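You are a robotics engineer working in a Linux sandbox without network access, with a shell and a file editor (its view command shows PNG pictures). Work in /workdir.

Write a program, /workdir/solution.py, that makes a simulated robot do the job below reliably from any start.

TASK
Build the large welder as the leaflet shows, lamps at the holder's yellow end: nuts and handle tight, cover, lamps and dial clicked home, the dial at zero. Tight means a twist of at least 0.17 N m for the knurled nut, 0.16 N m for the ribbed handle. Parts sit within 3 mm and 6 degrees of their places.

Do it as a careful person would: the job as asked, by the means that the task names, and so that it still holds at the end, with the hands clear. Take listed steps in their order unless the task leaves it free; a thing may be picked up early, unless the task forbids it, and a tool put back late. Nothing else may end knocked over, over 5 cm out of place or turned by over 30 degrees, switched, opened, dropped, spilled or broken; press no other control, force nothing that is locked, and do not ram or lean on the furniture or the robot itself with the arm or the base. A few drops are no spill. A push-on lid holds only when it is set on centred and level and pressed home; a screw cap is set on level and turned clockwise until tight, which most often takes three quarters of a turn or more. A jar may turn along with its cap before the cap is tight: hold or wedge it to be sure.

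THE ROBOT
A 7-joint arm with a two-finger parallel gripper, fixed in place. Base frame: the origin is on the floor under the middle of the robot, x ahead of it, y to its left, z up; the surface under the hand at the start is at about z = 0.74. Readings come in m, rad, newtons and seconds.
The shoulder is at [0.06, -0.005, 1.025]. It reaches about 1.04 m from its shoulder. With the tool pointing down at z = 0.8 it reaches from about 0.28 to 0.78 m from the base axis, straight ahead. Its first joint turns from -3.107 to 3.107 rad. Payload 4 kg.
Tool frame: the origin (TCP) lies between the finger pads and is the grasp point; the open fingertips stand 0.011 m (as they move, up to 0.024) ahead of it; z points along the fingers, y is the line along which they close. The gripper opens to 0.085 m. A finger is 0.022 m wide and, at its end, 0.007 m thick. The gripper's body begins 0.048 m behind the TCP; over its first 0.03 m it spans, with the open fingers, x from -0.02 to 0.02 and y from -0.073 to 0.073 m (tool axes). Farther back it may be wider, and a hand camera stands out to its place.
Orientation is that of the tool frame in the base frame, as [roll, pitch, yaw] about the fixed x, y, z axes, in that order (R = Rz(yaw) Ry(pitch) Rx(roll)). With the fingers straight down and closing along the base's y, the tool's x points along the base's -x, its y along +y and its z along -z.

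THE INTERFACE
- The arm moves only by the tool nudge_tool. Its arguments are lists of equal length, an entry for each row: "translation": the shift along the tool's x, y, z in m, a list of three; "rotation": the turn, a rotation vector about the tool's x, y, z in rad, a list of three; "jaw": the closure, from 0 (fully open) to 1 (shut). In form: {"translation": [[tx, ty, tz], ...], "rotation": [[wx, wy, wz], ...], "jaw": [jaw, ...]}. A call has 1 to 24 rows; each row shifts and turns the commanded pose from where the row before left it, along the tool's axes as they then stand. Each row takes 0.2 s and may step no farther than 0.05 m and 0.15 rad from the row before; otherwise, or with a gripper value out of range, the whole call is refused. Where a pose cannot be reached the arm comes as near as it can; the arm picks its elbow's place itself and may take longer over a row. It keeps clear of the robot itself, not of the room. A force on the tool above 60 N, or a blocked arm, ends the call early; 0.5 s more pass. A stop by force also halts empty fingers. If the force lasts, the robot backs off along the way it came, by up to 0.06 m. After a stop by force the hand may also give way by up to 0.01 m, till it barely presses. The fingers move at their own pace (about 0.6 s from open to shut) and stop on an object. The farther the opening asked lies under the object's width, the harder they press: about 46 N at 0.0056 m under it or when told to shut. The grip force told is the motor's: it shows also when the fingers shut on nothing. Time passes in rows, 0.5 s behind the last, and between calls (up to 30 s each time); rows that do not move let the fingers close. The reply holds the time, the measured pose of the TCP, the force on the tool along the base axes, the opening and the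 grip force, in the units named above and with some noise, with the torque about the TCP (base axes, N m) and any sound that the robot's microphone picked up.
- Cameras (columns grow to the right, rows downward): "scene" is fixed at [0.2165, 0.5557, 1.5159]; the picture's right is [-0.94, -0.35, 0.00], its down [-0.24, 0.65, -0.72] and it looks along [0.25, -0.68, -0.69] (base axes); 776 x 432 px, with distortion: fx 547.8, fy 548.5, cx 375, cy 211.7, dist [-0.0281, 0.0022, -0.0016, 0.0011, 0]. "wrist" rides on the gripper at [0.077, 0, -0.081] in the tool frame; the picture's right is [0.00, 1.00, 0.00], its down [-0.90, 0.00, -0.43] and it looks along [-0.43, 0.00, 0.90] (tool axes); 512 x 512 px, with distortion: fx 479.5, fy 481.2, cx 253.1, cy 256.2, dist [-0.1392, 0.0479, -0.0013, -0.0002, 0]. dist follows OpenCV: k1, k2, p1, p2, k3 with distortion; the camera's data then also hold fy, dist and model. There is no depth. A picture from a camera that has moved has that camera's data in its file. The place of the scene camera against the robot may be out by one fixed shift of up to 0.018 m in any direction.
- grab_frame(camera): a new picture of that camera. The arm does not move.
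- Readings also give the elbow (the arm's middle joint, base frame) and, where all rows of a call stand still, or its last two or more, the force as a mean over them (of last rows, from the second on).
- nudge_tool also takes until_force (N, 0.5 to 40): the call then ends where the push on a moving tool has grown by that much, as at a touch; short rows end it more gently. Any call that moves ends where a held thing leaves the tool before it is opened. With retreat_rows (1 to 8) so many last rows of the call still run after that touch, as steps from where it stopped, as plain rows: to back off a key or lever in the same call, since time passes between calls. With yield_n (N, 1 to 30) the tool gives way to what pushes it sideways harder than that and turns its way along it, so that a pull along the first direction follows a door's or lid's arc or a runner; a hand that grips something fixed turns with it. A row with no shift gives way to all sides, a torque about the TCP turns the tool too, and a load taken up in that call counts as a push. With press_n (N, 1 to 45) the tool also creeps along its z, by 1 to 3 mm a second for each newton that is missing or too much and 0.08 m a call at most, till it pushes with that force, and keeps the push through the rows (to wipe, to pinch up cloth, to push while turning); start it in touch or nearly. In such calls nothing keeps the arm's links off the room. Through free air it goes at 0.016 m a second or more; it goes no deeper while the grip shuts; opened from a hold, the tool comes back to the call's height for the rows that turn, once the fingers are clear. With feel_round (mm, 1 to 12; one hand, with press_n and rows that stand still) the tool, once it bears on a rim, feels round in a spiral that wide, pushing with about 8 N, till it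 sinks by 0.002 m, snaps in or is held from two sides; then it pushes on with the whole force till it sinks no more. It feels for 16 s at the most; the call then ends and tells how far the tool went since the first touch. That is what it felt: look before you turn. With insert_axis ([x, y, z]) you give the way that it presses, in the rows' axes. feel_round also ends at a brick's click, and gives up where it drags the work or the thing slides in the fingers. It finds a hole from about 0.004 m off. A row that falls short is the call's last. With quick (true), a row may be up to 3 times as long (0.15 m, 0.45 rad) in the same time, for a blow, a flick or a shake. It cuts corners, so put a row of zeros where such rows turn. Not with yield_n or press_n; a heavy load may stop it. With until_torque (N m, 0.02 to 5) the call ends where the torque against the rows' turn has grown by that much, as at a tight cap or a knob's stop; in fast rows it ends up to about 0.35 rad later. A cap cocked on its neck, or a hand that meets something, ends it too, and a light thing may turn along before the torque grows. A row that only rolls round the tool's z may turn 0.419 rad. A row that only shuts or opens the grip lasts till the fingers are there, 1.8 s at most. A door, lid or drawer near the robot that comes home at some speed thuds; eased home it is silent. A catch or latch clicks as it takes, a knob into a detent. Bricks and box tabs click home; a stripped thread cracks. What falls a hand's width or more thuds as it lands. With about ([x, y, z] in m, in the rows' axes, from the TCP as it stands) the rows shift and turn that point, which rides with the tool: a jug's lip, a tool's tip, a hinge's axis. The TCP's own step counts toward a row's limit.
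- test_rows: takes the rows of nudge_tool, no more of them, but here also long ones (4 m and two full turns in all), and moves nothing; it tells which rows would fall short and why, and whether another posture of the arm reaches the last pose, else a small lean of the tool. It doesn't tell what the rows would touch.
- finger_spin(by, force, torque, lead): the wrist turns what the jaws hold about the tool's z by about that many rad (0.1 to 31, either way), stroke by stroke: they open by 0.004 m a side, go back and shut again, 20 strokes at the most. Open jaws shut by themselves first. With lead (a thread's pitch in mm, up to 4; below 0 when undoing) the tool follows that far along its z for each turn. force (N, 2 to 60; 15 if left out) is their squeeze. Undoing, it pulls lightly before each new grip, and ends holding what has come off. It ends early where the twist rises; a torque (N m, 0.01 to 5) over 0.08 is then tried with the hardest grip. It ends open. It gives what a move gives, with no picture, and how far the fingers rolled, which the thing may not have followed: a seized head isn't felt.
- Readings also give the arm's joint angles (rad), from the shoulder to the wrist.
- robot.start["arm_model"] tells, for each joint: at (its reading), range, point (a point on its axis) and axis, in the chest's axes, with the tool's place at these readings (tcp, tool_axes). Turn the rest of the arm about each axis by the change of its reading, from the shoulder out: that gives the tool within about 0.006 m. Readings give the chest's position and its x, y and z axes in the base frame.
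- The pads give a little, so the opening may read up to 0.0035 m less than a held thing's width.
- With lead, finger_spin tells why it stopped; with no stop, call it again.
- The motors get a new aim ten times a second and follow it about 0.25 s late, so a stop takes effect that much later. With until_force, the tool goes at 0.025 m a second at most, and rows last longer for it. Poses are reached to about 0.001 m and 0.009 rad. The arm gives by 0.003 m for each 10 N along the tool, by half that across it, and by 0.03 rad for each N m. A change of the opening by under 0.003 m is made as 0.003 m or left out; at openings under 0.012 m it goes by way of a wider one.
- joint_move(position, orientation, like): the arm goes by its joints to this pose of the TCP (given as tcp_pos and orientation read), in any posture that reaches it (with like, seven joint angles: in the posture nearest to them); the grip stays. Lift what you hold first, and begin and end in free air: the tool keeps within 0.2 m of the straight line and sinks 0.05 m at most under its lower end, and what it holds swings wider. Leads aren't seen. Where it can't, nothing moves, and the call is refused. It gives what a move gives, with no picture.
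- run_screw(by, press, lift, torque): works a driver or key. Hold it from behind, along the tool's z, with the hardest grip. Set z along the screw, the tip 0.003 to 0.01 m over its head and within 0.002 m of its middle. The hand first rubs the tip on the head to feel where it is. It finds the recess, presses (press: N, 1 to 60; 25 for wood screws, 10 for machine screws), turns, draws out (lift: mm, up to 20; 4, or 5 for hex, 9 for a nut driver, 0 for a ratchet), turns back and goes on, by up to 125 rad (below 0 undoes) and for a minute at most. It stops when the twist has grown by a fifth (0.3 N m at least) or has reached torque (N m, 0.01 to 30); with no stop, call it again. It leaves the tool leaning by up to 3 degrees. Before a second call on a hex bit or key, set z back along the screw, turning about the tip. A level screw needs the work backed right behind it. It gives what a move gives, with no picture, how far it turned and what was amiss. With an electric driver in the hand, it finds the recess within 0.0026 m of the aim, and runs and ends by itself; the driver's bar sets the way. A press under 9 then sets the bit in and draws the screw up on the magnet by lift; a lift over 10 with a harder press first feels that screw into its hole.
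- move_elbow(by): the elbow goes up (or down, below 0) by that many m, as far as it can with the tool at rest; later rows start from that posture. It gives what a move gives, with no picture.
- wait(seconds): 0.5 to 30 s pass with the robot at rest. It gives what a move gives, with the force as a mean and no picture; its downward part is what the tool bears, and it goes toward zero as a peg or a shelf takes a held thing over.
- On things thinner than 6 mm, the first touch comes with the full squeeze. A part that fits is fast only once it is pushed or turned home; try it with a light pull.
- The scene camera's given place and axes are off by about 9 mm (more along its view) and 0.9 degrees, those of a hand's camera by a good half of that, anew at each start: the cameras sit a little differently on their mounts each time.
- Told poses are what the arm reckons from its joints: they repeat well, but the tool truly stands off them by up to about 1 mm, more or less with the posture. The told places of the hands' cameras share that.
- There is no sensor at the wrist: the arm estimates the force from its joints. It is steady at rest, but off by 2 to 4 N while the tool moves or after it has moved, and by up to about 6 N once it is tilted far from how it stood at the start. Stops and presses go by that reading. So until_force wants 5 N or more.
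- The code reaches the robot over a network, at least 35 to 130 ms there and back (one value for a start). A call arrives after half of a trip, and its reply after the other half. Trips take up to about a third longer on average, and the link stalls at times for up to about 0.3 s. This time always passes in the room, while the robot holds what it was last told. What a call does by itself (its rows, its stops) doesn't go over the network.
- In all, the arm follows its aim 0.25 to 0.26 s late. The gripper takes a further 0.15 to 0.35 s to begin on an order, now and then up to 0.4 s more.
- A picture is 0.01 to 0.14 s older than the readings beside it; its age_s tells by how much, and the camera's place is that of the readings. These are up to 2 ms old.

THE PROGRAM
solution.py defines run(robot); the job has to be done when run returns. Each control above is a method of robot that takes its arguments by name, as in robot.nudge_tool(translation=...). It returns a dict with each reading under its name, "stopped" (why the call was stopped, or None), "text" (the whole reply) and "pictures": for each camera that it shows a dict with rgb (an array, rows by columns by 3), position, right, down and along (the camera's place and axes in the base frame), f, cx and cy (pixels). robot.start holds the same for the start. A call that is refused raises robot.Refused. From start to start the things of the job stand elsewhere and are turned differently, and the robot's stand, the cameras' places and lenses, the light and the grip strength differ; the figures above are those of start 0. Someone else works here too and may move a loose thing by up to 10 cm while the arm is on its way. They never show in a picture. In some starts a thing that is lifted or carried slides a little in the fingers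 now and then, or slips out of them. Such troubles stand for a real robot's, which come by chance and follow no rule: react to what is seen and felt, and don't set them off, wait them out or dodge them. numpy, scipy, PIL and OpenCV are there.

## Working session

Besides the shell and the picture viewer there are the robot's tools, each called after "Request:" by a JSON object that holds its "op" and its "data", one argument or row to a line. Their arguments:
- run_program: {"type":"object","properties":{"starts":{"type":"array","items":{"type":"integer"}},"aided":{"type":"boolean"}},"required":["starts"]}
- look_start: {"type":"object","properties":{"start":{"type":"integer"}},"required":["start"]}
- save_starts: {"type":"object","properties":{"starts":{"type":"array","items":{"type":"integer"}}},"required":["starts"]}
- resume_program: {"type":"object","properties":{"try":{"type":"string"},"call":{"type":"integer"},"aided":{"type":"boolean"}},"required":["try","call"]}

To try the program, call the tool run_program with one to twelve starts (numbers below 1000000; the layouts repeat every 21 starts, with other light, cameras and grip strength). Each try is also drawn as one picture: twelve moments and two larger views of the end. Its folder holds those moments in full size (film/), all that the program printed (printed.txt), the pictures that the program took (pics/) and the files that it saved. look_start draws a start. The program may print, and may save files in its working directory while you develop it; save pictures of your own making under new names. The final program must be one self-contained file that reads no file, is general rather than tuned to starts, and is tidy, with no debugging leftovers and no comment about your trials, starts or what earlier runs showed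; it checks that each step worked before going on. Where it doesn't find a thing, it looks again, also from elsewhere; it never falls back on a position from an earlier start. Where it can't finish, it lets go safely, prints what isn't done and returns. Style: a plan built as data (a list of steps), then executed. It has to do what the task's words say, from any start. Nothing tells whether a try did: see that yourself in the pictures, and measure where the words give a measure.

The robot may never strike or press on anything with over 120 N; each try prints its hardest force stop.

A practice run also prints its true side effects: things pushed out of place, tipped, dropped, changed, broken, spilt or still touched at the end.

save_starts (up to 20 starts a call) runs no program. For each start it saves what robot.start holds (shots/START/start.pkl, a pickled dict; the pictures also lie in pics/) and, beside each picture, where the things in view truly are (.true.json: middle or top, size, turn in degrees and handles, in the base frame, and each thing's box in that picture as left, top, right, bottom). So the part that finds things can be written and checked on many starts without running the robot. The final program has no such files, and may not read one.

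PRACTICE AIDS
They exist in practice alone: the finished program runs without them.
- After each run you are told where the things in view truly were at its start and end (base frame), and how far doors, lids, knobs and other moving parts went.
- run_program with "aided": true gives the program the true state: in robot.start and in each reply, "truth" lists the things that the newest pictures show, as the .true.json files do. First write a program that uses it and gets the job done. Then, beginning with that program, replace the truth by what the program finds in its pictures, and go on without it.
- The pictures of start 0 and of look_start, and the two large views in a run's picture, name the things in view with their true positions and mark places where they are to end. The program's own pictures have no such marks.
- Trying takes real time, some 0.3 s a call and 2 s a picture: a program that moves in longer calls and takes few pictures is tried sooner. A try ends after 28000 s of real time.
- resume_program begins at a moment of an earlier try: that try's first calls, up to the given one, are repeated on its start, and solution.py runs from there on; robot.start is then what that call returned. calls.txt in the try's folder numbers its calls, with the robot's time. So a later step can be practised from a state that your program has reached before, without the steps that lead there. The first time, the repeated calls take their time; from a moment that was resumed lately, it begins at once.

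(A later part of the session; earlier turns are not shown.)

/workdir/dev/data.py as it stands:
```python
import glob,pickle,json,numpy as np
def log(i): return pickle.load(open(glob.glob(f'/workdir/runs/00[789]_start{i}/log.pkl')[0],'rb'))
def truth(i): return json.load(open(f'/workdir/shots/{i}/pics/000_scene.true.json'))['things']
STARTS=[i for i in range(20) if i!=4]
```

```bash
cd /workdir && cat src/p3_arm.py
```

```text
# ---------------------------------------------------------------- the arm

SHOULDER = np.array([0.06, 0.0, 1.025])
UPPER, FORE, HAND = 0.4208, 0.3143, 0.3095
OPEN = 0.085
FLIP = turn(PI * X)
JOINT_LOW, JOINT_HIGH = np.array([[-2.6, -0.6, -1, 0.12, -2.6, -1.4, -2.9], [2.6, 2.1, 1, 2.5, 2.6, 2.04, 2.9]])
RESERVE = np.array([0.1, 0.1, 0, 0.14, 0.1, 0.08, 0.17])


class Trouble(Exception):
    """Something that the present attempt can't get past."""


def joints_for(tool, reserve=RESERVE, like=np.zeros(7)):
    """Joint angles with the elbow straight up, or None where they come too near their limits.
    The wrist may bend either way; the one nearer to like is taken."""
    wrist = tool[:3, 3] - HAND * tool[:3, 2] - SHOULDER
    bend = (wrist @ wrist - UPPER ** 2 - FORE ** 2) / (2 * UPPER * FORE)
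    if abs(bend) >= 1:
        return None
    base, elbow = heading(wrist), np.arccos(bend)
    lift = np.arctan2(norm(wrist[:2]), wrist[2]) - np.arctan2(FORE * np.sin(elbow), UPPER + FORE * bend)
    M = turn(-(lift + elbow) * Y) @ turn(-base * Z) @ tool
    roll, pitch, spin = -heading(M[:, 2]), np.arccos(np.clip(M[2, 2], -1, 1)), np.arctan2(M[2, 1], M[2, 0])
    ways = np.array([[base, lift, 0, elbow, roll, pitch, spin],
                     [base, lift, 0, elbow, wrap(roll + PI), -pitch, wrap(spin + PI)]])
    ways = ways[((ways >= JOINT_LOW + reserve) & (ways <= JOINT_HIGH - reserve)).all(1) & (True, abs(roll) > 2.1)]
    return min(ways, key=lambda joints: abs(joints - like)[4:].sum(), default=None)


def tool_for(q):
    return (pose(SHOULDER) @ turn(q[0] * Z) @ turn(q[1] * Y) @ pose(UPPER * Z) @ turn(q[3] * Y) @ pose(FORE * Z)
            @ turn(-q[4] * Z) @ turn(q[5] * Y) @ pose(HAND * Z) @ turn((PI - q[6]) * Z))


def between(A, B, share):
    return pose(A[:3, 3] + share * (B - A)[:3, 3], (A @ turn(share * rotvec(inv(A) @ B)))[:3, :3])


def straight(A, B, step):
    distance, angle = apart(A, B)
    count = max(1, int(np.ceil(max(distance / step, angle / min(0.14, 8 * step)))))
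    return [between(A, B, (k + 1) / count) for k in range(count)]


def raised(T, height):
    return pose(height * Z) @ T


def backed(tool, distance):
    return tool @ pose(-distance * Z)


def gazing(target, yaw, tilt, distance):
    """The tool pose that centres target in the picture, the camera leaning out on the side yaw."""
    return pose(target) @ turn(yaw * Z) @ turn(tilt * Y) @ FLIP @ turn(PI / 2 * Z) @ pose(-distance * Z) @ inv(CAMERA)


def within_reach(tool):
    """The pose, or one shifted as little as needed toward the middle of the arm's range."""
    way = outward(heading(tool[:3, 3] - SHOULDER))
    for shift in sorted(0.015 * np.arange(-20, 10), key=abs):
        if joints_for(pose(shift * way) @ tool, RESERVE * (shift != 0)) is not None:
            return pose(shift * way) @ tool
    return tool


class Arm:
    """The robot's controls, in terms of poses in the base frame, which is shifted by lift so as
    to have the bench at TABLE. Rows are relative to the pose last commanded, which is kept as aim."""

    def __init__(self, robot):
        self.robot, self.reading, self.lift = robot, robot.start, np.zeros(3)
        self.aim, self.aim_known = self.tool, False
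        self.opening, self.sound = min(OPEN, self.width), None

    @property
    def tool(self):
        attitude = Rotation.from_euler("xyz", self.reading["orientation"]).as_matrix()
        return pose(self.reading["tcp_pos"] + self.lift, attitude)

    @property
    def width(self):
        return self.reading["gripper_width"]

    @property
    def joints(self):
        return np.array(self.reading["joint angles"])

    @property
    def force(self):
        return np.array(self.reading["wrist_force"])

    @property
    def stopped(self):
        return self.reading["stopped"] or ""

    @property
    def fell_short(self):
        return "out of reach" in self.reading["text"]

    @property
    def cramped(self):
        """Whether a joint has come to its end, or the wrist has rolled over on passing its straight posture."""
        roll, pitch = self.joints[4:6]
        return self.fell_short or abs(pitch) > 0.3 and abs(roll) > (2.7 if pitch > 0 else 1.8)

    @property
    def clicked(self):
        return self.sound in ("snap", "click")

    def read(self, reply):
        """Takes in a reply, and keeps the last sound of something clicking home or popping off."""
        self.reading = reply
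        self.sound = [self.sound, *re.findall("snap|click|pop", str(reply.get("heard")))][-1]

    def call(self, control, **arguments):
        """Runs a control that moves the tool in its own way."""
        self.read(getattr(self.robot, control)(**arguments))
        self.aim, self.aim_known = self.tool, False

    def follow(self, poses, **options):
        """Moves through the poses, a row for each; False if it was stopped on the way."""
        for first in range(0, len(poses), 24):
            chain = [self.aim] + poses[first:first + 24]
            steps = [inv(a) @ b for a, b in itertools.pairwise(chain)]
            self.read(self.robot.nudge_tool(
                translation=[step[:3, 3].tolist() for step in steps],
                rotation=[rotvec(step).tolist() for step in steps],
                jaw=[float(1 - self.opening / OPEN)] * len(steps), **options))
            self.aim = chain[-1]
            if self.stopped or self.fell_short:
                "as was asked" in self.stopped or log("  STOP", self.stopped[:70], off(self.tool, self.aim), self.force)  #DEV
                passed = [T for a, b in itertools.pairwise(chain) for T in straight(a, b, 0.0005)]
                passed = [self.tool] if self.fell_short else passed
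                self.aim = min(passed, key=lambda T: apart(T, self.tool) @ np.array([1, 0.1]))
                self.aim_known = False
                return False
        return True

    def move(self, goal, step=0.01, rest=0, **options):
        return self.follow(straight(self.aim, goal, step) + [goal] * rest, **options)

    def push(self, force, rows=2, shift=0 * Z, **options):
        """Presses straight down, where the tool stands or while it slides by shift."""
        attitude, way = self.aim[:3, :3], [pose(shift * (k + 1) / rows) @ self.aim for k in range(rows)]
        self.follow(way, press_n=force, insert_axis=(-attitude[2]).tolist(), **options)
        self.aim, self.aim_known = pose(self.tool[:3, 3], attitude), False

    def come_to_rest(self):
        """In free air: waits till the tool stands, and draws aim toward where it does."""
        before = self.aim
        for _ in range(4):
            if apart(self.tool, before) @ np.array([1, 0.1]) < 0.002:
                break
            before = self.tool
            self.follow([self.aim] * 2)
        self.aim, self.aim_known = between(self.aim, self.tool, 0.4 if self.aim_known else 0.9), True

    def set_jaws(self, opening):
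        self.opening = float(np.clip(opening, 0, OPEN))
        self.follow([self.aim] * 2)

    def swing(self, goal):
        """Goes to a pose by the joints, into the posture with the elbow up; False if refused."""
        try:
            self.call("joint_move", position=(goal[:3, 3] - self.lift).tolist(), like=joints_for(goal, 0).tolist(),
                      orientation=Rotation.from_matrix(goal[:3, :3]).as_euler("xyz").tolist())
        except self.robot.Refused as refusal:
            log("refused", refusal)  #DEV
            return False
        if apart(self.tool, goal)[0] < 0.003:
            self.aim, self.aim_known = goal, True
        return True

    def unwind(self):
        """Up from the work, and from any posture to the one with the elbow up and the camera facing outward."""
        for _ in range(6):
            if self.aim[2, 3] < 1.05:
                self.move(within_reach(raised(self.aim, 1.1 - self.aim[2, 3])), 0.04)
        side = heading(self.tool[:3, 3] - SHOULDER)
        home = tool_for([side, 0.1, 0, 1.6, 0, PI - 1.7, 0])
        log("  UNWIND", self.joints)  #DEV
        for _ in range(4):
            if self.swing(home) and abs(self.joints[2]) < 0.4 and not self.cramped:
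                return
            self.move(pose(tool_for([side, 0, 0, 1.65, 0, PI - 1.65, 0])[:3, 3], self.aim[:3, :3]), 0.04)
            self.call("move_elbow", by=0.2)
        raise Trouble("the arm can't get into its working posture")


# ---------------------------------------------------------------- keeping clear

@dataclass
class Grip:
    """The tool's pose in a part's frame, the part's width, and the opening that passes it.
    A rough grip closes askew, so that the part turns in it."""
    tool: np.ndarray
    width: float
    opening: float
    rough: bool = False


def hand_at(tool, width):
    return [Thing(kind, tool) for kind in (jaws(round(width, 3), BULK), PALM, WRIST)]


def headroom(movers):
    """Height of the lowest point of these things above the bench."""
    return min((mover.shape.wires @ mover.pose[2, :3]).min() + mover.pose[2, 3] for mover in movers) - TABLE


def clearance(movers, things, enough):
    for mover, thing in itertools.product(movers, things):
        if enough > 0 and norm(mover.centre - thing.centre) < mover.shape.radius + thing.shape.radius + enough:
            enough = gap(mover, thing, enough)
    return enough


def skim(start, posture, goal, width, load):
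    """Rows that carry and turn a load gently, straight to a goal just over the bench and no
    higher than it is at the ends, so that it can't fall far; or None. The wrist's joints turn
    evenly, and the other three keep the load on its way."""
    def middle(joints):
        held = Thing(load.kind, tool_for(joints) @ load.pose)
        return np.r_[held.centre[:2], headroom([held, *hand_at(tool_for(joints), width)])]

    first, last = joints_for(start, 0, posture), joints_for(goal, like=posture / 2)
    if first is None or last is None or middle(last)[2] > 0.025:
        return None
    here, there, upper = middle(first), middle(last), np.eye(7)[[0, 1, 3]]
    count = 1 + int(max(norm(there - here) / 0.02, norm(last - first) / 0.12))
    rows, change = [start], np.zeros(3)
    for share in np.arange(1, count) / count:
        even, wanted = first + share * (last - first), here + share * (there - here)
        change = least_squares(lambda guess: middle(even + guess @ upper) - wanted, change, max_nfev=6).x
        joints = even + change @ upper
        if (np.minimum(joints - JOINT_LOW, JOINT_HIGH - joints) < RESERVE / 2).any() or norm(middle(joints) - wanted) > 0.003:
            return None
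        rows += straight(rows[-1], tool_for(joints), 0.04)
    return rows[1:] + straight(rows[-1], goal, 0.04)


def route(start, posture, goal, width, things, load=None):
    """Rows from start (joints at posture) to goal that keep clear, as low as may be and slower near things.
    load is a thing in the hand, its pose given in the tool frame."""
    def room(tool):
        movers = hand_at(tool, width) + ([Thing(load.kind, tool @ load.pose)] if load else [])
        return clearance(movers, things, min(0.05, headroom(movers)))

    def needed(tool, widening):
        return min(0.02, *(0.6 * own + widening * apart(tool, end)[0] - 0.002 for end, own in ends))

    def leg(A, qa, B, qb, widening):
        plumb = norm((A - B)[:2, 3]) < 0.1 and apart(A, B)[1] < 0.05
        by_joints = qa is not None and qb is not None and max(abs(qb - qa)) > 0.45 and not plumb
        rows, share = [A], 0.0

        def at(t):
            return tool_for(qa + t * (qb - qa)) if by_joints else between(A, B, t)

        while share < 1:
            free = room(rows[-1])
            if free < needed(rows[-1], widening):
                return None
            distance, angle = apart(at(share), at(share + 0.01))
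            pace = np.clip(0.008 + 0.8 * free, 0.008, 0.046)
            share = min(1, share + 0.01 / max(distance / pace, angle / min(0.135, 5 * pace), 1e-6))
            rows += straight(rows[-1], at(share), 0.049)
        return rows[1:]

    ends = [(end, min(room(end), 0.02)) for end in (start, goal)]
    rows = load and skim(start, posture, goal, width, load)
    if rows and all(room(tool) >= min(0.015, needed(tool, 0.15)) for tool in rows):
        return rows
    top, final = max(start[2, 3], goal[2, 3]), joints_for(goal, like=posture / 2)
    final = posture if final is None else final
    for widening, rise in itertools.product((0.15, 0.02), (None, 0, 0.03, 0.06, 0.1, 0.15, 0.2, 0.26)):
        stops = [] if rise is None else [within_reach(raised(T, top + rise - T[2, 3])) for T in (start, goal)]
        if any(joints_for(stop, 0) is None for stop in stops):
            continue
        rows, chain = [], [start, *stops, goal]
        joints = [joints_for(T, 0, posture if 2 * k < len(chain) else final) for k, T in enumerate(chain)]
        for (A, qa), (B, qb) in itertools.pairwise(zip(chain, joints)):
            piece = leg(A, qa, B, qb, widening) if max(apart(A, B)) > 1e-5 else []
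            if piece is None:
                break
            rows += piece
        else:
            return rows
    return None


def spun(T, count):
    return [T @ turn(2 * PI * k / count * Z) for k in range(count)]


def lean_of(tool):
    return np.degrees(np.arccos(np.clip(-tool[2, 2], -1, 1)))


def closings(part):
    """Lines along which the pads can close on a part: frame (y along the line), width, cost."""
    kind = part.kind
    height, _, *widths = np.array(kind.hold) * MM
    height = max(height - 0.007, 0.002) if part.pose[2, 2] < -0.5 else height
    frames = spun(pose(height * Z), 1 if kind.same == 0 else 24 if kind.alike > 4 else 2 * len(widths))
    lines = [(frame, widths[k % len(widths)], 0.5 * (k % len(widths))) for k, frame in enumerate(frames)]
    length = kind.shape.high[kind.shape.half[:, 0] > 0.012 * bool(kind.same), 2].max()
    if length < (0.075 if kind.same else 0.03) and abs(part.pose[2, 2]) < 0.5:
        lines += [(pose(length / 2 * Z) @ turn(side * PI / 2 * X), length, 1.5) for side in SIDES]
    if kind.shape.radius > 0.06 and abs(part.pose[2, 0]) > 0.5:
        upper = pose((0.045 * np.sign(part.pose[2, 0]), 0, min(height, 0.045)))
        lines += [(frame, widths[0], 3) for frame in spun(upper, 2)]
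    return lines


def stances(part, line):
    """Poses that the part may be taken in, with their costs: a round one is the same all
    round, and another rocks into line with slightly slanting pads."""
    if part.kind.same == 0:
        return [(T, 0) for T in spun(part.pose, 24)]
    return [(part.pose @ line @ turn(rock * X) @ inv(line), 30 * abs(rock)) for rock in (0, 0.1, -0.1, 0.2, -0.2)]


def lump(part):
    """The upright cylinder that encloses the part as it lies."""
    points = place(part.pose, part.shape.wires) / MM
    (x, y), radius = cv2.minEnclosingCircle(np.float32(points[:, :2]))
    low, height = points[:, 2].min(), np.ptp(points[:, 2])
    middle = np.median(points[:, 2]) - low
    kind = Kind("lump", Shape(rod(radius, 0, height, BLACK)), same=0, hold=(middle, 6, 2 * radius))
    return Thing(kind, pose(np.array([x, y, low]) * MM))


def plan_carry(part, goals, things, start, stroke=0.03, most_lean=60):
    """The best way to take the part and bring it to one of the goal poses, which it enters from
    stroke above. Gives the tool's pose for taking it, the grip and the goal; or None."""
    deepest, here, rooms = part.kind.hold[1] * MM, joints_for(start), {}

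    def reachable(poses, base, limit, slant=0.28):
        for T, cost in poses:
            tool = T @ base
            lean = lean_of(tool)
            joints = joints_for(tool) if lean < limit + 3 and abs(tool[2, 1]) < slant else None
            if joints is not None:
                strain = 0.2 * abs(joints[6]) + max(0, abs(joints[6]) - 1.5) + 3 * max(0, 0.6 - joints[3]) + 3 * abs(tool[2, 1])
                yield T, joints, cost + strain + lean / 25 + (lean / 45) ** 2

    def room(tool, grip, lift):
        key = (tool.tobytes(), grip.opening)
        if key not in rooms:
            free = 0.006 if headroom(hand_at(tool, grip.width)[:2]) > 0.001 else -1
            for stance, width in [(tool, grip.opening), (tool, grip.width),
                                  *[(backed(tool, d), grip.opening) for d in (0.015, 0.03, 0.045)],
                                  *[(raised(tool, d), grip.width) for d in (lift / 2, lift)]]:
                if free > 0.0008:
                    free = clearance(hand_at(stance, width), things, free) if joints_for(stance) is not None else -1
            for height, start in itertools.product((0.06, 0.1, 0.14), (tool, backed(tool, 0.045))):
                if free > 0.0008:
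                    free = clearance(hand_at(raised(start, height), grip.opening), things, free + height / 30) - height / 30
            way_out = free > 0.0008 and joints_for(within_reach(raised(backed(tool, 0.045), 0.1)), 0) is not None
            rooms[key] = free if way_out else -1
        return rooms[key]

    def embraces(grip):
        key = grip.tool.tobytes()
        if key not in rooms:
            rooms[key] = clearance(hand_at(grip.tool, grip.width + 0.007), [Thing(part.kind, np.eye(4))], 0.002) > 0.001
        return rooms[key]

    options = []
    for (frame, width, extra), tilt in itertools.product(closings(part), np.radians(np.arange(-180, 180, 15))):
        base = frame @ turn(tilt * Y) @ FLIP @ pose(-tip_ahead(width) * Z)
        takes = list(reachable(stances(part, frame), base, 62, 0.55))
        gives = list(reachable([(goal, 0) for goal in goals], base, most_lean)) if takes else []
        for (T, qt, taking), (goal, qg, giving) in itertools.product(takes, gives):
            travel = 0.25 * norm(qg - qt) + (0 if here is None else 0.1 * norm(qt - here))
            options.append((extra + taking + giving + travel, base, width, T, goal))
    pads = sorted((2 * (1 - depth / deepest) + 120 * abs(aside) + 1.0 * (play < 0.01), depth, aside, play)
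                  for depth in np.linspace(deepest, 2.5 * MM, 5) for aside in (0, 0.004, -0.004, 0.007, -0.007)
                  for play in (0.012, 0.006) if depth > 0.5 * abs(aside))
    best, lowest = None, np.inf
    for cost, base, width, T, goal in sorted(options, key=lambda option: option[0]):
        for extra, depth, aside, play in pads:
            if cost + extra >= lowest or len(rooms) > 6000:
                break
            grip = Grip(base @ pose((aside, 0, depth)), width, min(OPEN, width + play))
            taking = room(T @ grip.tool, grip, 0.03) if embraces(grip) else -1
            giving = room(goal @ grip.tool, grip, stroke) if taking > 0.0008 else -1
            total = cost + extra + 500 * (0.006 - taking) + 300 * max(0, 0.003 - giving)
            if giving > 0.0008 and total < lowest:
                best, lowest = (T @ grip.tool, grip, goal), total
    return best


def is_free(tool, things):
    """Whether the closed hand can take this pose."""
    return joints_for(tool) is not None and clearance(hand_at(tool, 0), things, 0.004) >= 0.004


def plan_rake(part, toward, things):
    """A stroke of the closed fingertips along the bench that pushes the part roughly toward
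    a place, never toward an end of the bench. Gives the tool's pose at its start and the stroke's shift; or None."""
    facing = pose(part.centre) @ turn(heading(part.centre - SHOULDER) * Z)
    for aside, lean in itertools.product((0, 0.5, -0.5, 1, -1, 1.5, -1.5), (0, 0.3, -0.3, 0.55, 0.7, -0.7, 0.85, 1, 1.1)):
        shift = 0.07 * outward(heading(toward - part.centre) + aside)
        if abs(part.centre + shift - toward)[1] > max(0.15, abs(part.centre - toward)[1]):
            continue
        over = backed(facing @ turn(-lean * Y) @ FLIP, tip_ahead(0))
        starts = [pose((0.003 - headroom(hand_at(over, 0))) * Z - share * shift) @ over for share in np.arange(0.1, 1.5, 0.05)]
        start = next((T for T in starts if clearance(hand_at(T, 0), [part], 0.005) >= 0.005), None)
        if (start is not None and all(is_free(raised(start, height), [part, *things]) for height in (0, 0.03, 0.06))
                and all(is_free(pose(share * shift) @ start, things) for share in (0.25, 0.5, 0.75, 1))
                and all(clearance([Thing(part.kind, pose(share * shift) @ part.pose)], things, 1) > 0.01 * share
                        for share in (0.3, 0.6, 1))):
            return start, shift
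    return None


def plan_drag(part, toward, things):
    """A stroke of the closed fingertips, pressed on the part's top, that draws it away from what
    it lies against. Gives the tool's pose at its start and the stroke's shift; or None."""
    def room(shift):
        return clearance([Thing(part.kind, pose(shift + 0.003 * Z) @ part.pose)], things, 0.05)

    own, shifts = room(0 * Z), [0.05 * outward(angle) for angle in spread(0, 2 * PI, 0.4)]
    shifts = [shift for shift in shifts if room(shift) > own + 0.01
              and all(room(share * shift) > min(own, 0.003) - 0.001 for share in (0.1, 0.25, 0.5))]
    shifts.sort(key=lambda shift: 0.2 * norm((part.centre + shift - toward)[:2]) - room(shift))
    spots = place(part.pose, part.shape.centre + 0.5 * grid(*[(0, -1, 1)] * 3) * (part.shape.corners[-1] - part.shape.centre))
    for lean, yaw, spot in itertools.product((0, 0.3, 0.55, 0.8), spread(0, 2 * PI, 0.8), spots if shifts else ()):
        start = backed(pose(spot + 0.05 * Z) @ turn(yaw * Z) @ turn(lean * Y) @ FLIP, tip_ahead(0))
        if joints_for(start) is None:
            continue
        for _ in range(4):
            start = raised(start, -clearance(hand_at(start, 0), [part], 0.06))
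        if part.cast(place(start, tip_ahead(0) * Z), -Z[None])[0][0] < 0.005:
            for shift in shifts[:3]:
                way = [raised(start, 0.04), start, *(pose(share * shift) @ start for share in (0.3, 0.6, 1))]
                if all(is_free(tool, things) for tool in way):
                    return start, shift
    return None
```

```bash
cd /workdir && cat src/p4_bench.py; echo ------; cat dev/harness.py; echo ------; cat dev/fin.py; echo -----; cat dev/mkstate.py
```

```text
# ---------------------------------------------------------------- knowing the bench

# About the holder: where the parts lie, where one may roll to, and where a grey table adjoins the bench.
WORK_AREA = np.array([[-0.3, -0.54, 0], [0.37, 0.54, 0]])
WHOLE_TOP = np.array([[-0.36, -0.76, 0], [0.44, 0.7, 0]])
BENCH_END = np.array([0, -0.565, 0])
SURE_SCORE, GOOD_SCORE = 0.42, 0.5

# Other people's work stands beyond both ends of the work area; the hand keeps above it. In the holder's frame.
NEXT_DOOR = (Kind("next door", Shape(box(-850, -482, -100, 240, 0, 42, BENCH))),
             Kind("next door", Shape(box(668, 900, 30, 330, 0, 120, BENCH), box(662, 900, -300, 30, 0, 9, BENCH))))


def blue_spot(picture):
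    """Where the largest blue patch of a picture lies on the bench, or None."""
    red, green, blue = picture["rgb"].astype(float).transpose(2, 0, 1)
    mask = (blue > 1.8 * red) & (blue > 1.5 * green) & (blue > 30)
    _, _, stats, middles = cv2.connectedComponentsWithStats(np.uint8(mask))
    camera = camera_pose(picture)
    for index in np.argsort(-stats[1:, 4]) + 1:
        ray = camera[:3, :3] @ inv(lens_of(picture)[0]) @ np.r_[middles[index], 1]
        depth = (TABLE + 0.02 - camera[2, 3]) / ray[2]
        point = camera[:3, 3] + depth * ray
        if stats[index, 4] * (depth / picture["f"]) ** 2 > 0.002 and 0.3 < norm(point[:2]) < 0.85 and point[0] > 0.3:
            return point
    return None


class Bench:
    """The things on the bench as they are known, and the looking that keeps them known."""

    def __init__(self, arm):
        self.arm, self.things, self.bounds, self.load, self.latest = arm, [], [], None, None
        self.mount, self.offset, self.tone, self.holder = np.eye(4), np.zeros(3), None, None

    def others(self, *left_out):
        return [thing for thing in self.things if thing not in left_out]

    def obstacles(self, *left_out):
        return self.others(*left_out) + self.bounds

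    def around(self, thing):
        """The things that may hide part of this one, the one in the hand included."""
        held = [Thing(self.load.kind, self.arm.tool @ self.load.pose)] if self.load else []
        return beside(thing, self.things) + held

    def unload(self, at, score):
        """Notes that the thing in the hand has left it."""
        self.latest, self.load = Thing(self.load.kind, at, score), None
        self.things.append(self.latest)

    def way_to(self, goal):
        arm = self.arm
        return route(arm.aim, arm.joints, goal, max(arm.width, arm.opening), self.obstacles(), self.load)

    def go(self, goal, rest=2):
        """Takes the hand to the goal by a clear way, and the arm out of a cramped posture."""
        arm = self.arm
        for _ in range(3):
            if arm.cramped:
                arm.unwind()
            rows = self.way_to(goal)
            if rows is None:
                raise Trouble("there is no clear way for the hand")
            arrived = arm.follow(rows + [goal] * rest)
            if arm.stopped or not arm.cramped:
                break
        if not arrived:
            slipped = self.load and "left the tool" in arm.stopped
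            raise Trouble(f"the {self.load.kind.name} slipped out of the fingers" if slipped else "the hand was stopped")
        if rest > 1:
            arm.come_to_rest()

    def photograph(self):
        picture = self.arm.robot.grab_frame(camera="wrist")["pictures"]["wrist"]
        return picture, self.arm.tool, min(OPEN, self.arm.width)

    def develop(self, picture, _, width):
        tool = pose(-self.offset) @ camera_pose(picture) @ inv(CAMERA)
        view = View(picture, tool, width, self.tone, self.mount)
        if self.holder:
            view.disregard_grey(self.holder.pose[:3, 3] + BENCH_END, self.holder.pose[:3, 1])
        record(self, picture, view)  #DEV
        return view

    def snap(self):
        return self.develop(*self.photograph())

    def viewpoint(self, target, yaw, tilt, distance, unlike=()):
        """A free pose near the wished one that shows the target, from another side than unlike."""
        blockers = [thing for thing in self.things if 0.012 < thing.distance([target])[0] < 0.2]
        options = grid((0, 0.5, -0.5, 1.1, -1.1, 1.8, -1.8), np.arange(-0.8, 0.95, 0.1), (1, 1.2, 1.45, 1.8))
        sights = np.array([turn((yaw + aside) * Z)[:3, :3] @ turn(lean * Y)[:3, 2] for aside, lean, _ in options])
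        costs = abs(options - (0, tilt, 1)) @ (0.9, 1, 1)
        for view in unlike:
            costs += 8 * np.maximum(0, 0.5 - norm(sights + view.pose[:3, 2], axis=1))
        for aside, lean, scale in options[np.argsort(costs)]:
            tool = gazing(target, yaw + aside, lean, distance * scale)
            if joints_for(tool) is None:
                continue
            camera, hand = tool @ CAMERA, hand_at(tool, self.arm.opening)
            hidden = any(thing.cast(camera[:3, 3], camera[None, :3, 2])[0][0] < distance * scale - 0.02 for thing in blockers)
            free = not hidden and clearance(hand, self.things, min(0.025, headroom(hand))) >= 0.025
            if free and (self.arm.cramped or self.way_to(tool) is not None):
                return tool
        raise Trouble("there is no place to look from")

    def look(self, target, yaw, distance, tilts=(-0.05, 0.55)):
        views = []
        for tilt in tilts:
            self.go(self.viewpoint(target, yaw, tilt, distance, views))
            views.append(self.snap())
        return views

    def sweep(self, middle, area=WORK_AREA):
        """Photographs an area from above, row by row."""
        shots, low, high = [], *area + [[0.12, 0.07, 0], [-0.13, -0.07, 0]]
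        for row, x in enumerate(np.linspace(high[0], low[0], 3)):
            for y in np.linspace(low[1], high[1], 2 + int((high - low)[1] / 0.2))[::(-1) ** row]:
                target = np.array([middle[0] + x, middle[1] + y, TABLE])
                out = target - SHOULDER
                tilt = np.clip(1.6 * (0.6 - norm(out[:2])), -0.5, 0.3)
                self.go(within_reach(gazing(target, heading(out), tilt, 0.4 / np.cos(tilt))), rest=1)
                shots.append(self.photograph())
        return shots

    def find_holder(self):
        """Roughly where the holder is: from the scene camera, or else from the hand."""
        robot = self.arm.robot
        middle = blue_spot(robot.grab_frame(camera="scene")["pictures"]["scene"])
        for side in (0, -0.6, 0.6):
            if middle is None:
                self.go(gazing(0.55 * outward(side) + TABLE * Z, side, 0.1, 0.45))
                middle = blue_spot(self.photograph()[0])
        if middle is None:
            raise Trouble("the holder isn't to be seen")
        return middle

    def survey(self):
        """Calibrates the hand camera on the holder and finds all the things."""
        middle = self.find_holder()
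        shots = self.sweep(middle)
        for yaw, tilt in ((1.6, 0.5), (0.0, 0.6), (0.0, 0.0), (-1.6, 0.5)):
            self.go(within_reach(gazing(middle, yaw, tilt, 0.28)), rest=3)
            shots.append(self.photograph())
        self.tone = bench_tone(shots[-2][0]["rgb"])
        self.offset = np.median([(camera_pose(picture) @ inv(CAMERA) - tool)[:3, 3] for picture, tool, _ in shots], axis=0)
        views = [self.develop(*shot) for shot in shots]
        guesses = scan(HOLDER, *resting(HOLDER), views[-4:], middle - 0.08, middle + 0.08, 1)
        if not guesses:
            raise Trouble("the holder isn't where it seemed to be")
        holder = max(variants(guesses[0]), key=lambda option: colour_score(option, views[-4:]))
        self.mount, self.holder = calibrate(holder, best_views(holder, views, 9))
        lift = (TABLE - self.holder.pose[2, 3]) * Z
        self.arm.lift, self.offset = lift, self.offset - lift
        self.arm.aim, self.holder.pose = pose(lift) @ self.arm.aim, pose(lift) @ self.holder.pose
        views = [self.develop(*shot) for shot in shots]
        log("holder", desc(rate(self.holder, views[-4:])), "mount", off(self.mount, np.eye(4)), self.offset * 1000, "lift", lift[2] * 1000)  #DEV
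        self.things, self.bounds = [self.holder], [Thing(kind, self.holder.pose, loose=False) for kind in NEXT_DOOR]
        self.take_stock(views)

    def sightings(self, thing, views):
        """The views in which nothing hides the top of the thing."""
        top = thing.centre + 0.9 * (place(thing.pose, thing.shape.corners)[:, 2].max() - thing.centre[2]) * Z
        return [view for view in views if view.shows(top[None])[0]
                and all(other.cast(view.eye, (top - view.eye)[None])[0][0] > 1 for other in self.others(thing))]

    def take_stock(self, views, area=WORK_AREA):
        """Finds the things that aren't known, or are no longer in their places, in pictures of an area."""
        for thing in self.things:
            clear = self.sightings(thing, views)
            if thing.loose and clear and settle(thing, clear, beside(thing, self.things)).score < LEAST_SCORE:
                thing.score = 0
        self.things = [thing for thing in self.things if thing.score or not thing.loose]
        for view, thing in itertools.product(views, self.things):
            view.explain(thing)
        rounds = [(group, False, GOOD_SCORE) for group in GROUPS] + [(sum(GROUPS, ()), True, LEAST_SCORE)]
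        for group, fallen, least in rounds:
            wanted = [kind for kind in group for _ in range(kind.count - sum(thing.kind is kind for thing in self.things))]
            found = search(wanted, views, *self.holder.centre + area, self.things, fallen, least)
            stands = [Thing(STAND, thing.pose @ inv(turn(np.radians(LEAFLET.rests[0]) * Y)))
                      for thing in found if thing.kind is LEAFLET]
            for view, stand in itertools.product(views, stands):
                view.explain(stand)
            self.things += found + stands
        for thing in self.things:
            thing.loose &= bool(thing.kind.hold)
            self.ground(thing)
        log("stock", "; ".join(desc(thing) for thing in self.things))  #DEV

    def ground(self, thing):
        """Sets a loose thing down on what lies under its middle, unless that is the work."""
        if thing.loose:
            origin = thing.centre + (headroom([thing]) + TABLE + 0.008 - thing.centre[2]) * Z
            drops = [other.cast(origin, -Z[None])[0][0] for other in beside(thing, self.things, 0.0)]
            floor = origin[2] - min([drop for drop in drops if drop > 0] + [origin[2] - TABLE])
            rise = floor - TABLE - headroom([thing])
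            if abs(rise) < 0.006 and floor < TABLE + 0.04:
                thing.pose = raised(thing.pose, rise)

    def refresh(self, views, part, reach):
        """Brings a part and the loose things within reach of it up to date. One that isn't found gets score 0."""
        middle, options = part.centre, {}
        near = [thing for thing in self.things if thing.distance([middle])[0] < reach + 0.15]
        for thing in near:
            if thing is part or thing.loose and thing.distance([middle])[0] < reach and self.sightings(thing, views) == views:
                seen = settle(thing, views, beside(thing, self.things))
                log("  seen", desc(seen), off(seen.pose, thing.pose), np.array([100 * rate(fit(v, views), views).score for v in variants(seen)]) if 1 < len(variants(seen)) < 5 else "")  #DEV
                if thing is part or seen.score < GOOD_SCORE:
                    options[thing] = seen
                else:
                    self.adopt(thing, seen)
        for view, thing in itertools.product(views, near):
            if thing not in options:
                view.explain(thing)
        doubtful = not part.score or any(seen.score < GOOD_SCORE for seen in options.values())
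        reach = reach + 0.1 if doubtful else 0.015
        found = search([thing.kind for thing in options], views, middle - reach, middle + reach,
                       self.others(*options), True, SURE_SCORE, options.values())
        for thing in options:
            same = [seen for seen in found if seen.kind is thing.kind]
            seen = min(same, key=lambda seen: norm(seen.centre - thing.centre), default=Thing(thing.kind, thing.pose))
            found = [other for other in found if other is not seen]
            apart(seen.pose, options[thing].pose)[0] > 0.002 and log("  SOUGHT", desc(seen))  #DEV
            self.adopt(thing, seen)

    def adopt(self, thing, seen):
        """Takes over a measured pose; where a thing's ends look alike, they are taken to be as they were."""
        if thing.kind.ends == 2 and thing.pose[:3, 2] @ seen.pose[:3, 2] < -0.5:
            seen.turn_over()
        thing.pose, thing.score = seen.pose, seen.score
        self.ground(thing)

    def locate(self, part, yaw):
        """Measures a part from close by, looking farther round where it isn't in its place."""
        close = 0.15 + 1.2 * part.shape.radius
        for _ in range(5):
            before, distance = part.centre, close if part.score else 0.36
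            try:
                views = self.look(before, yaw, distance)
            except Trouble:
                part.score = 0
                raise
            self.refresh(views, part, 0.06 if part.score else 0.14)
            if part.score and distance == close and norm(part.centre - before) < 0.04:
                return True
            if not part.score and distance != close:
                break
        return False

    def choose(self, kind):
        """The loose part of this kind to take next. While any is missing, the bench is searched first, wider and wider."""
        def parts():
            return [thing for thing in self.things if thing.kind is kind and thing.loose]

        for area in (WORK_AREA, WHOLE_TOP):
            if not parts() or any(thing.loose and not thing.score for thing in self.things):
                self.take_stock([self.develop(*shot) for shot in self.sweep(self.holder.centre, area)], area)
        if not parts():
            raise Trouble(f"no {kind.name} is to be seen")
        return max(parts(), key=lambda part: (part is self.latest, part.score > SURE_SCORE,
                                              clearance([part], self.others(part), 0.05)))

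    def free_spot(self, part):
        """A place on the bench, well within reach, with room round it. The handle rolls far
        if it falls, so it keeps away from the front edge and isn't carried over the work."""
        spots = self.holder.centre * (1, 1, 0) + grid(np.arange(-0.22, 0.1, 0.02), np.arange(-0.36, 0.29, 0.02), [0])
        room = np.min([thing.distance(spots + (TABLE + 0.01) * Z) for thing in self.others(part)], axis=0)
        merit = (np.minimum(room, 0.07 + part.shape.radius) - 0.3 * abs(norm(spots, axis=1) - 0.52)
                 - 0.03 * norm(spots - part.centre, axis=1))
        if part.kind is HANDLE:
            x, y, _ = (spots - self.holder.centre).T
            merit -= 0.5 * np.maximum(0, -0.05 - x) + 0.1 * (y * (part.centre - self.holder.centre)[1] < 0)
        return spots[np.argmax(merit)]
------

# ---- development harness
import pickle, time, os, traceback, json
cv2.setNumThreads(1)
np.set_printoptions(precision=1, suppress=True, linewidth=200)
_log = open('log.txt', 'w'); _rec = []; _t = [0.0, 0]; _pics = {}
def log(*a):
    print('%4d %4.0f' % (_t[1], _t[0]), *a, file=_log, flush=True)
def _dump(things): return [(t.kind.name, t.pose.copy(), t.score, t.loose) for t in things]
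def record(bench, picture, view):
    _rec.append(dict(n=picture['n'], tool=view.tool, width=view.width, tone=bench.tone, mount=bench.mount, things=_dump(bench.things),
                     load=_dump([bench.load]) if bench.load else None))
def mark(job, left):
    b = job.bench
    log('==', left[0].name if left else 'end', 'cpu %.0f' % time.process_time(), np.round(job.arm.reading['joint angles'], 2).tolist())
    pickle.dump(dict(things=_dump(b.things), fitted={k: b.things.index(v) for k, v in job.fitted.items()}, mount=b.mount, offset=b.offset, tone=b.tone,
                     lift=job.arm.lift, left=len(left), aim=job.arm.aim, opening=job.arm.opening, call=_t[1]), open('state_%d.pkl' % _t[1], 'wb'))
    pickle.dump(_rec, open('rec.pkl', 'wb'))
class _Robot:
    def __init__(self, robot): self._r = robot; self.start = robot.start; self.Refused = robot.Refused
    def __getattr__(self, name):
        def f(**k):
            _t[1] += 1
            r = getattr(self._r, name)(**k)
            _t[0] = r.get('t', _t[0])
            if 'wrist' in r.get('pictures', {}): _pics[len(_pics)] = 1; r['pictures']['wrist']['n'] = (len(_pics), _t[1])
            print(_t[1], name, np.round(r.get('joint angles', []), 2).tolist(), file=_jl, flush=True)
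            if r.get('truth'): _truth.append((_t[1], r['truth']))
            for k in r:
                if k not in _usual and k != 'taken' and not k.startswith(('stopped in', 'the tool went', 'fingers rolled', 'strokes')): log('  EXTRA', k, str(r[k])[:150])
            return r
        return f
_truth = []; _jl = open('joints.txt', 'w'); _todo = None
_usual = ('stopped,text,t,tcp_pos,orientation,wrist_force,wrist_torque,gripper_width,gripper_force,joint angles,elbow,pictures,truth,mean force,chest position,chest axes,' "joints allow a turn about the tool's z of").split(',')
_run = run
def run(robot):
    global PLAN
    if os.path.exists('/workdir/dev/resume.txt'):
        s = pickle.load(open(open('/workdir/dev/resume.txt').read().strip(), 'rb'))
        _t[1] = s['call']; todo = PLAN[len(PLAN) - s['left']:][:s.get('steps', 99)]; globals()['_todo'] = todo
        def prepare(job):
            b = job.bench; K = {k.name: k for k in sum(GROUPS, (HOLDER, STAND))}
            b.things = [Thing(K[n], T, sc, lo) for n, T, sc, lo in s['things']]; b.holder = b.things[0]; b.bounds = [Thing(k, b.holder.pose, loose=False) for k in NEXT_DOOR]
            job.fitted = {k: b.things[i] for k, i in s['fitted'].items()}
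            b.mount, b.offset, b.tone = s['mount'], s['offset'], s['tone']; job.arm.aim, job.arm.opening, job.arm.lift = s['aim'], s['opening'], s.get('lift', np.zeros(3))
        Job.prepare = prepare
        if s.get('clicked'):
            _c = Job.carry_out
            def carry_out(job, step):
                Job.carry_out = _c; job.arm.sound = "snap"; job.persist(partial(job.attempt, step), job.seat(step))
            Job.carry_out = carry_out
    if os.path.exists('/workdir/dev/survey_only'): PLAN = []
    try:
        _run(_Robot(robot))
    except Exception:
        log(traceback.format_exc()); print(traceback.format_exc()[-600:])
    log('END cpu %.0f' % time.process_time())
    pickle.dump(_rec, open('rec.pkl', 'wb')); pickle.dump(_truth, open('truth.pkl', 'wb'))
------
# rebuilds the calibration of a final-build run from its pictures
import off as O
from off import *
O.record=lambda *a:None
class A: tool=np.eye(4)
class Fin:
    def __init__(s,name):
        s.d='/workdir/runs/'+name+'/pics/'; s.ns=sorted(int(os.path.basename(f)[:3]) for f in glob.glob(s.d+'*_wrist.png')); b=s.b=Bench(A()); f='/workdir/dev/cal_'+name+'.pkl'
        if not os.path.exists(f):
            shots=[s.shot(n,.085) for n in [n for n in s.ns if n>3][:22]]; b.tone=bench_tone(shots[-2][0]['rgb']); views=[b.develop(*x) for x in shots]
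            mid=blue_spot(shots[-2][0]); g=scan(HOLDER,*resting(HOLDER),views[-4:],mid-.08,mid+.08,1)
            h=max(variants(g[0]),key=lambda o:colour_score(o,views[-4:])); b.mount,h=calibrate(h,best_views(h,views,9))
            lift=(TABLE-h.pose[2,3])*Z; b.offset=-lift; h.pose=pose(lift)@h.pose; b.holder=h; b.things=[h]
            b.take_stock([b.develop(*x) for x in shots])
            pickle.dump((b.tone,b.mount,b.offset,[(t.kind.name,t.pose,t.score,t.loose) for t in b.things]),open(f,'wb'))
        b.tone,b.mount,b.offset,th=pickle.load(open(f,'rb')); b.things=[Thing(KIND[n],P,sc,lo) for n,P,sc,lo in th]; b.holder=b.things[0]
        b.bounds=[Thing(k,b.holder.pose,loose=False) for k in NEXT_DOOR]
    def shot(s,n,w=.07):
        p=json.load(open(s.d+'%03d_wrist.json'%n)); p['rgb']=cv2.imread(s.d+'%03d_wrist.png'%n)[:,:,::-1].copy(); return p,camera_pose(p)@inv(CAMERA),w
    def view(s,n,w=.07): return s.b.develop(*s.shot(n,w))
    def build(s,upto):
        s.fitted={'holder':s.b.holder}
        for st in PLAN[:upto]:
            p=[t for t in s.b.things if t.kind is st.kind and t.loose][0]; p.pose=s.fitted[st.base].pose@pose(np.array(st.seat)*MM); p.loose=False; s.fitted[st.name]=p
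-----
# mkstate.py RUN_START stateCall call [clicked] [steps=n]: a state with the things as recorded just after call
from off import *
r=Run(sys.argv[1].replace('_','_start')); S=pickle.load(open(r.d+'/state_%s.pkl'%sys.argv[2],'rb')); c=int(sys.argv[3])
if c!=S['call']:
    q=r.rec[r.at[c]+1]; old=S['things']; S['things']=q['things']; S['aim']=r.rec[r.at[c]]['tool']; S['call']=c
    S['fitted']={k:min([j for j,t in enumerate(q['things']) if t[0]==old[i][0]],key=lambda j:norm(q['things'][j][1]-old[i][1])) for k,i in S['fitted'].items()}
for a in sys.argv[4:]: S[a.split('=')[0]]=int((a+'=1').split('=')[1])
pickle.dump(S,open('/workdir/dev/state.pkl','wb')); open('/workdir/dev/resume.txt','w').write('/workdir/dev/state.pkl')
```

```bash
cd /workdir && ls runs | tail -15 && ls runs/028_start2117 && tail -30 runs/028_start2117/calls.txt | cut -c1-200 && cat runs/028_start2117/printed.txt && grep -l s2117 dev/*.py && cat dev/t84.py | head -40; cat dev/off.py
```

```text
027_start1059
027_start1062
027_start1063
027_start1069
027_start1070
028_start2100
028_start2101
028_start2104
028_start2107
028_start2109
028_start2112
028_start2116
028_start2117
028_start2118
028_start2120
calls.txt
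film
film.png
pics
printed.txt
solution.py
348 695.0 s grab_frame
349 697.0 s nudge_tool
350 700.5 s nudge_tool
351 700.7 s grab_frame
352 702.0 s nudge_tool
353 703.8 s nudge_tool
354 705.7 s nudge_tool
355 707.8 s nudge_tool
356 710.5 s nudge_tool
357 714.4 s nudge_tool
358 715.4 s nudge_tool
359 715.6 s grab_frame
360 717.8 s nudge_tool
361 718.0 s grab_frame
362 743.1 s nudge_tool
363 745.4 s nudge_tool
364 745.6 s grab_frame
365 747.8 s nudge_tool
366 747.9 s grab_frame
367 771.6 s nudge_tool
368 774.0 s nudge_tool
369 774.1 s grab_frame
370 776.3 s nudge_tool
371 776.5 s grab_frame
372 801.2 s nudge_tool
373 803.6 s nudge_tool
374 803.7 s grab_frame
375 806.0 s nudge_tool
376 806.1 s grab_frame
377 830.2 s nudge_tool
Trying again: the short spacer has moved.
Trying again: the mounting flange slipped out of the fingers.
Trying again: the mounting flange can't be gripped where it is.
Trying again: the mounting flange can't be gripped where it is.
Trying again: the mounting flange can't be gripped where it is.
Stopped: the mounting flange can't be gripped where it is. Not done: flange, first nut, second nut, thermostat, cooler, cover, dial, white lamp, red lamp, handle.
dev/t84.py
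dev/t86.py
from fin import *
O.log=lambda *a:None
r=Fin('028_start2117'); r.build(9); b=r.b; O.log=lambda *a:print(*a)
b.things=[t for t in b.things if not(t.loose and t.kind in(COVER,COOLER,WHITE_LAMP))]
p=[t for t in b.things if t.kind is FLANGE][0]; p.pose=pose((.67,-.18,0))@resting(FLANGE)[0]; p.score=0
vs=[r.view(n) for n in (421,423)]; b.refresh(vs,p,.14); print(desc(p),headroom([p]),gap(p,b.holder,.1),desc(b.holder))
t=rate(fit(p,vs,np.diag([.003]*3+[.08]*3),beside(p,b.things),blurs=(4,3,3,2,2,1,1)),vs,beside(p,b.things)); print('free',desc(t),headroom([t]))
pickle.dump([(t.kind.name,t.pose,t.score,t.loose) for t in b.things],open('s2117.pkl','wb'))
# top-down mosaic of the right end of the bench, in the holder's frame
r=Fin('028_start2100'); H=r.b.holder.pose; print(desc(r.b.holder)); ims=[]
for n in [n for n in r.ns if 750<n<792]:
    v=r.view(n); c=place(inv(H),v.eye)
    if c[0]<.25: continue
    plane=H@np.array([[.001,0,.4],[0,-.001,.4],[0,0,0],[0,0,1]]); M=LENS@(inv(v.pose)@plane)[:3]
    im=cv2.warpPerspective(v.rgb[:,:,::-1].copy(),M,(500,800),flags=cv2.WARP_INVERSE_MAP|cv2.INTER_LINEAR)
    for x in range(0,500,100): cv2.line(im,(x,0),(x,799),(0,255,255)); cv2.putText(im,str(400+x),(x+2,12),0,.45,(0,255,255))
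    for y in range(0,800,100): cv2.line(im,(0,y),(499,y),(0,255,255)); cv2.putText(im,str(400-y),(2,y+26),0,.45,(0,255,255))
    ims.append(im); print(n,c*1000)
sheet([cv2.resize(i,None,fx=.8,fy=.8) for i in ims[:3]],3)
import sys,pickle,time,os
def log(*a): print(*a)
def record(*a): pass
def mark(*a): pass
for f in ('p1_geo','p2_see','p3_arm','p4_bench','p5_job'):
    if os.path.exists(f'/workdir/src/{f}.py'): exec(compile(open(f'/workdir/src/{f}.py').read(),f'/workdir/src/{f}.py','exec'))
import data
from data import truth,STARTS
cv2.setNumThreads(1)
np.set_printoptions(precision=2,suppress=True,linewidth=170)
COL=np.array([(120,150,170),(200,60,20),(0,200,255),(0,200,0),(0,0,255),(0,0,0),(255,255,255),(200,150,200),(20,70,130)],np.uint8)
KINDS=(HOLDER,)+sum(GROUPS,())
KIND={k.name:k for k in KINDS+(STAND,)}
def load(i,mount=np.eye(4),names=('survey','calib')):
    L=data.log(i); b=bench_tone(L[12]['cam']['rgb'])
    d=np.mean([(camera_pose(l['cam'])@inv(CAMERA)-l['T'])[:3,3] for l in L[10:]],0)
    return [View(l['cam'],pose(-d)@camera_pose(l['cam'])@inv(CAMERA),min(l['w'],.085),b,mount) for l in L if l['name'] in names],b
exec(open('/workdir/dev/draw.py').read())
def sheet(ims,n=4,name='a.png'):
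    while len(ims)%n: ims=ims+[ims[0]*0]
    cv2.imwrite('/workdir/view/'+name,np.vstack([np.hstack(ims[i:i+n]) for i in range(0,len(ims),n)]))
import glob,json
class Run:
    def __init__(s,name):
        s.d='/workdir/runs/'+name; s.rec=pickle.load(open(s.d+'/rec.pkl','rb'))
        s.files=[f for f in sorted(glob.glob(s.d+'/pics/*_wrist.png'),key=lambda f:int(os.path.basename(f).split('_')[0])) if '/000_' not in f]
        s.at={r['n'][1]:i for i,r in enumerate(s.rec)}
    def view(s,call,mount=None):
        r=s.rec[s.at[call]]; f=s.files[r['n'][0]-1]; p=json.load(open(f[:-3]+'json')); p['rgb']=cv2.imread(f)[:,:,::-1].copy()
        return View(p,r['tool'],r['width'],r['tone'],(r['mount'] if r['things'] else s.rec[-1]['mount']) if mount is None else mount)
    def things(s,call,k=0):
        r=s.rec[min(s.at[call]+k,len(s.rec)-1)]; T=[Thing(KIND[n],P,sc,lo) for n,P,sc,lo in r['things']]
        if r['load']: n,P,_,_=r['load'][0]; T.append(Thing(KIND[n],s.rec[s.at[call]]['tool']@P))
        return T
    def calls(s,a=0,b=9999): return [c for c in s.at if a<=c<=b]
```

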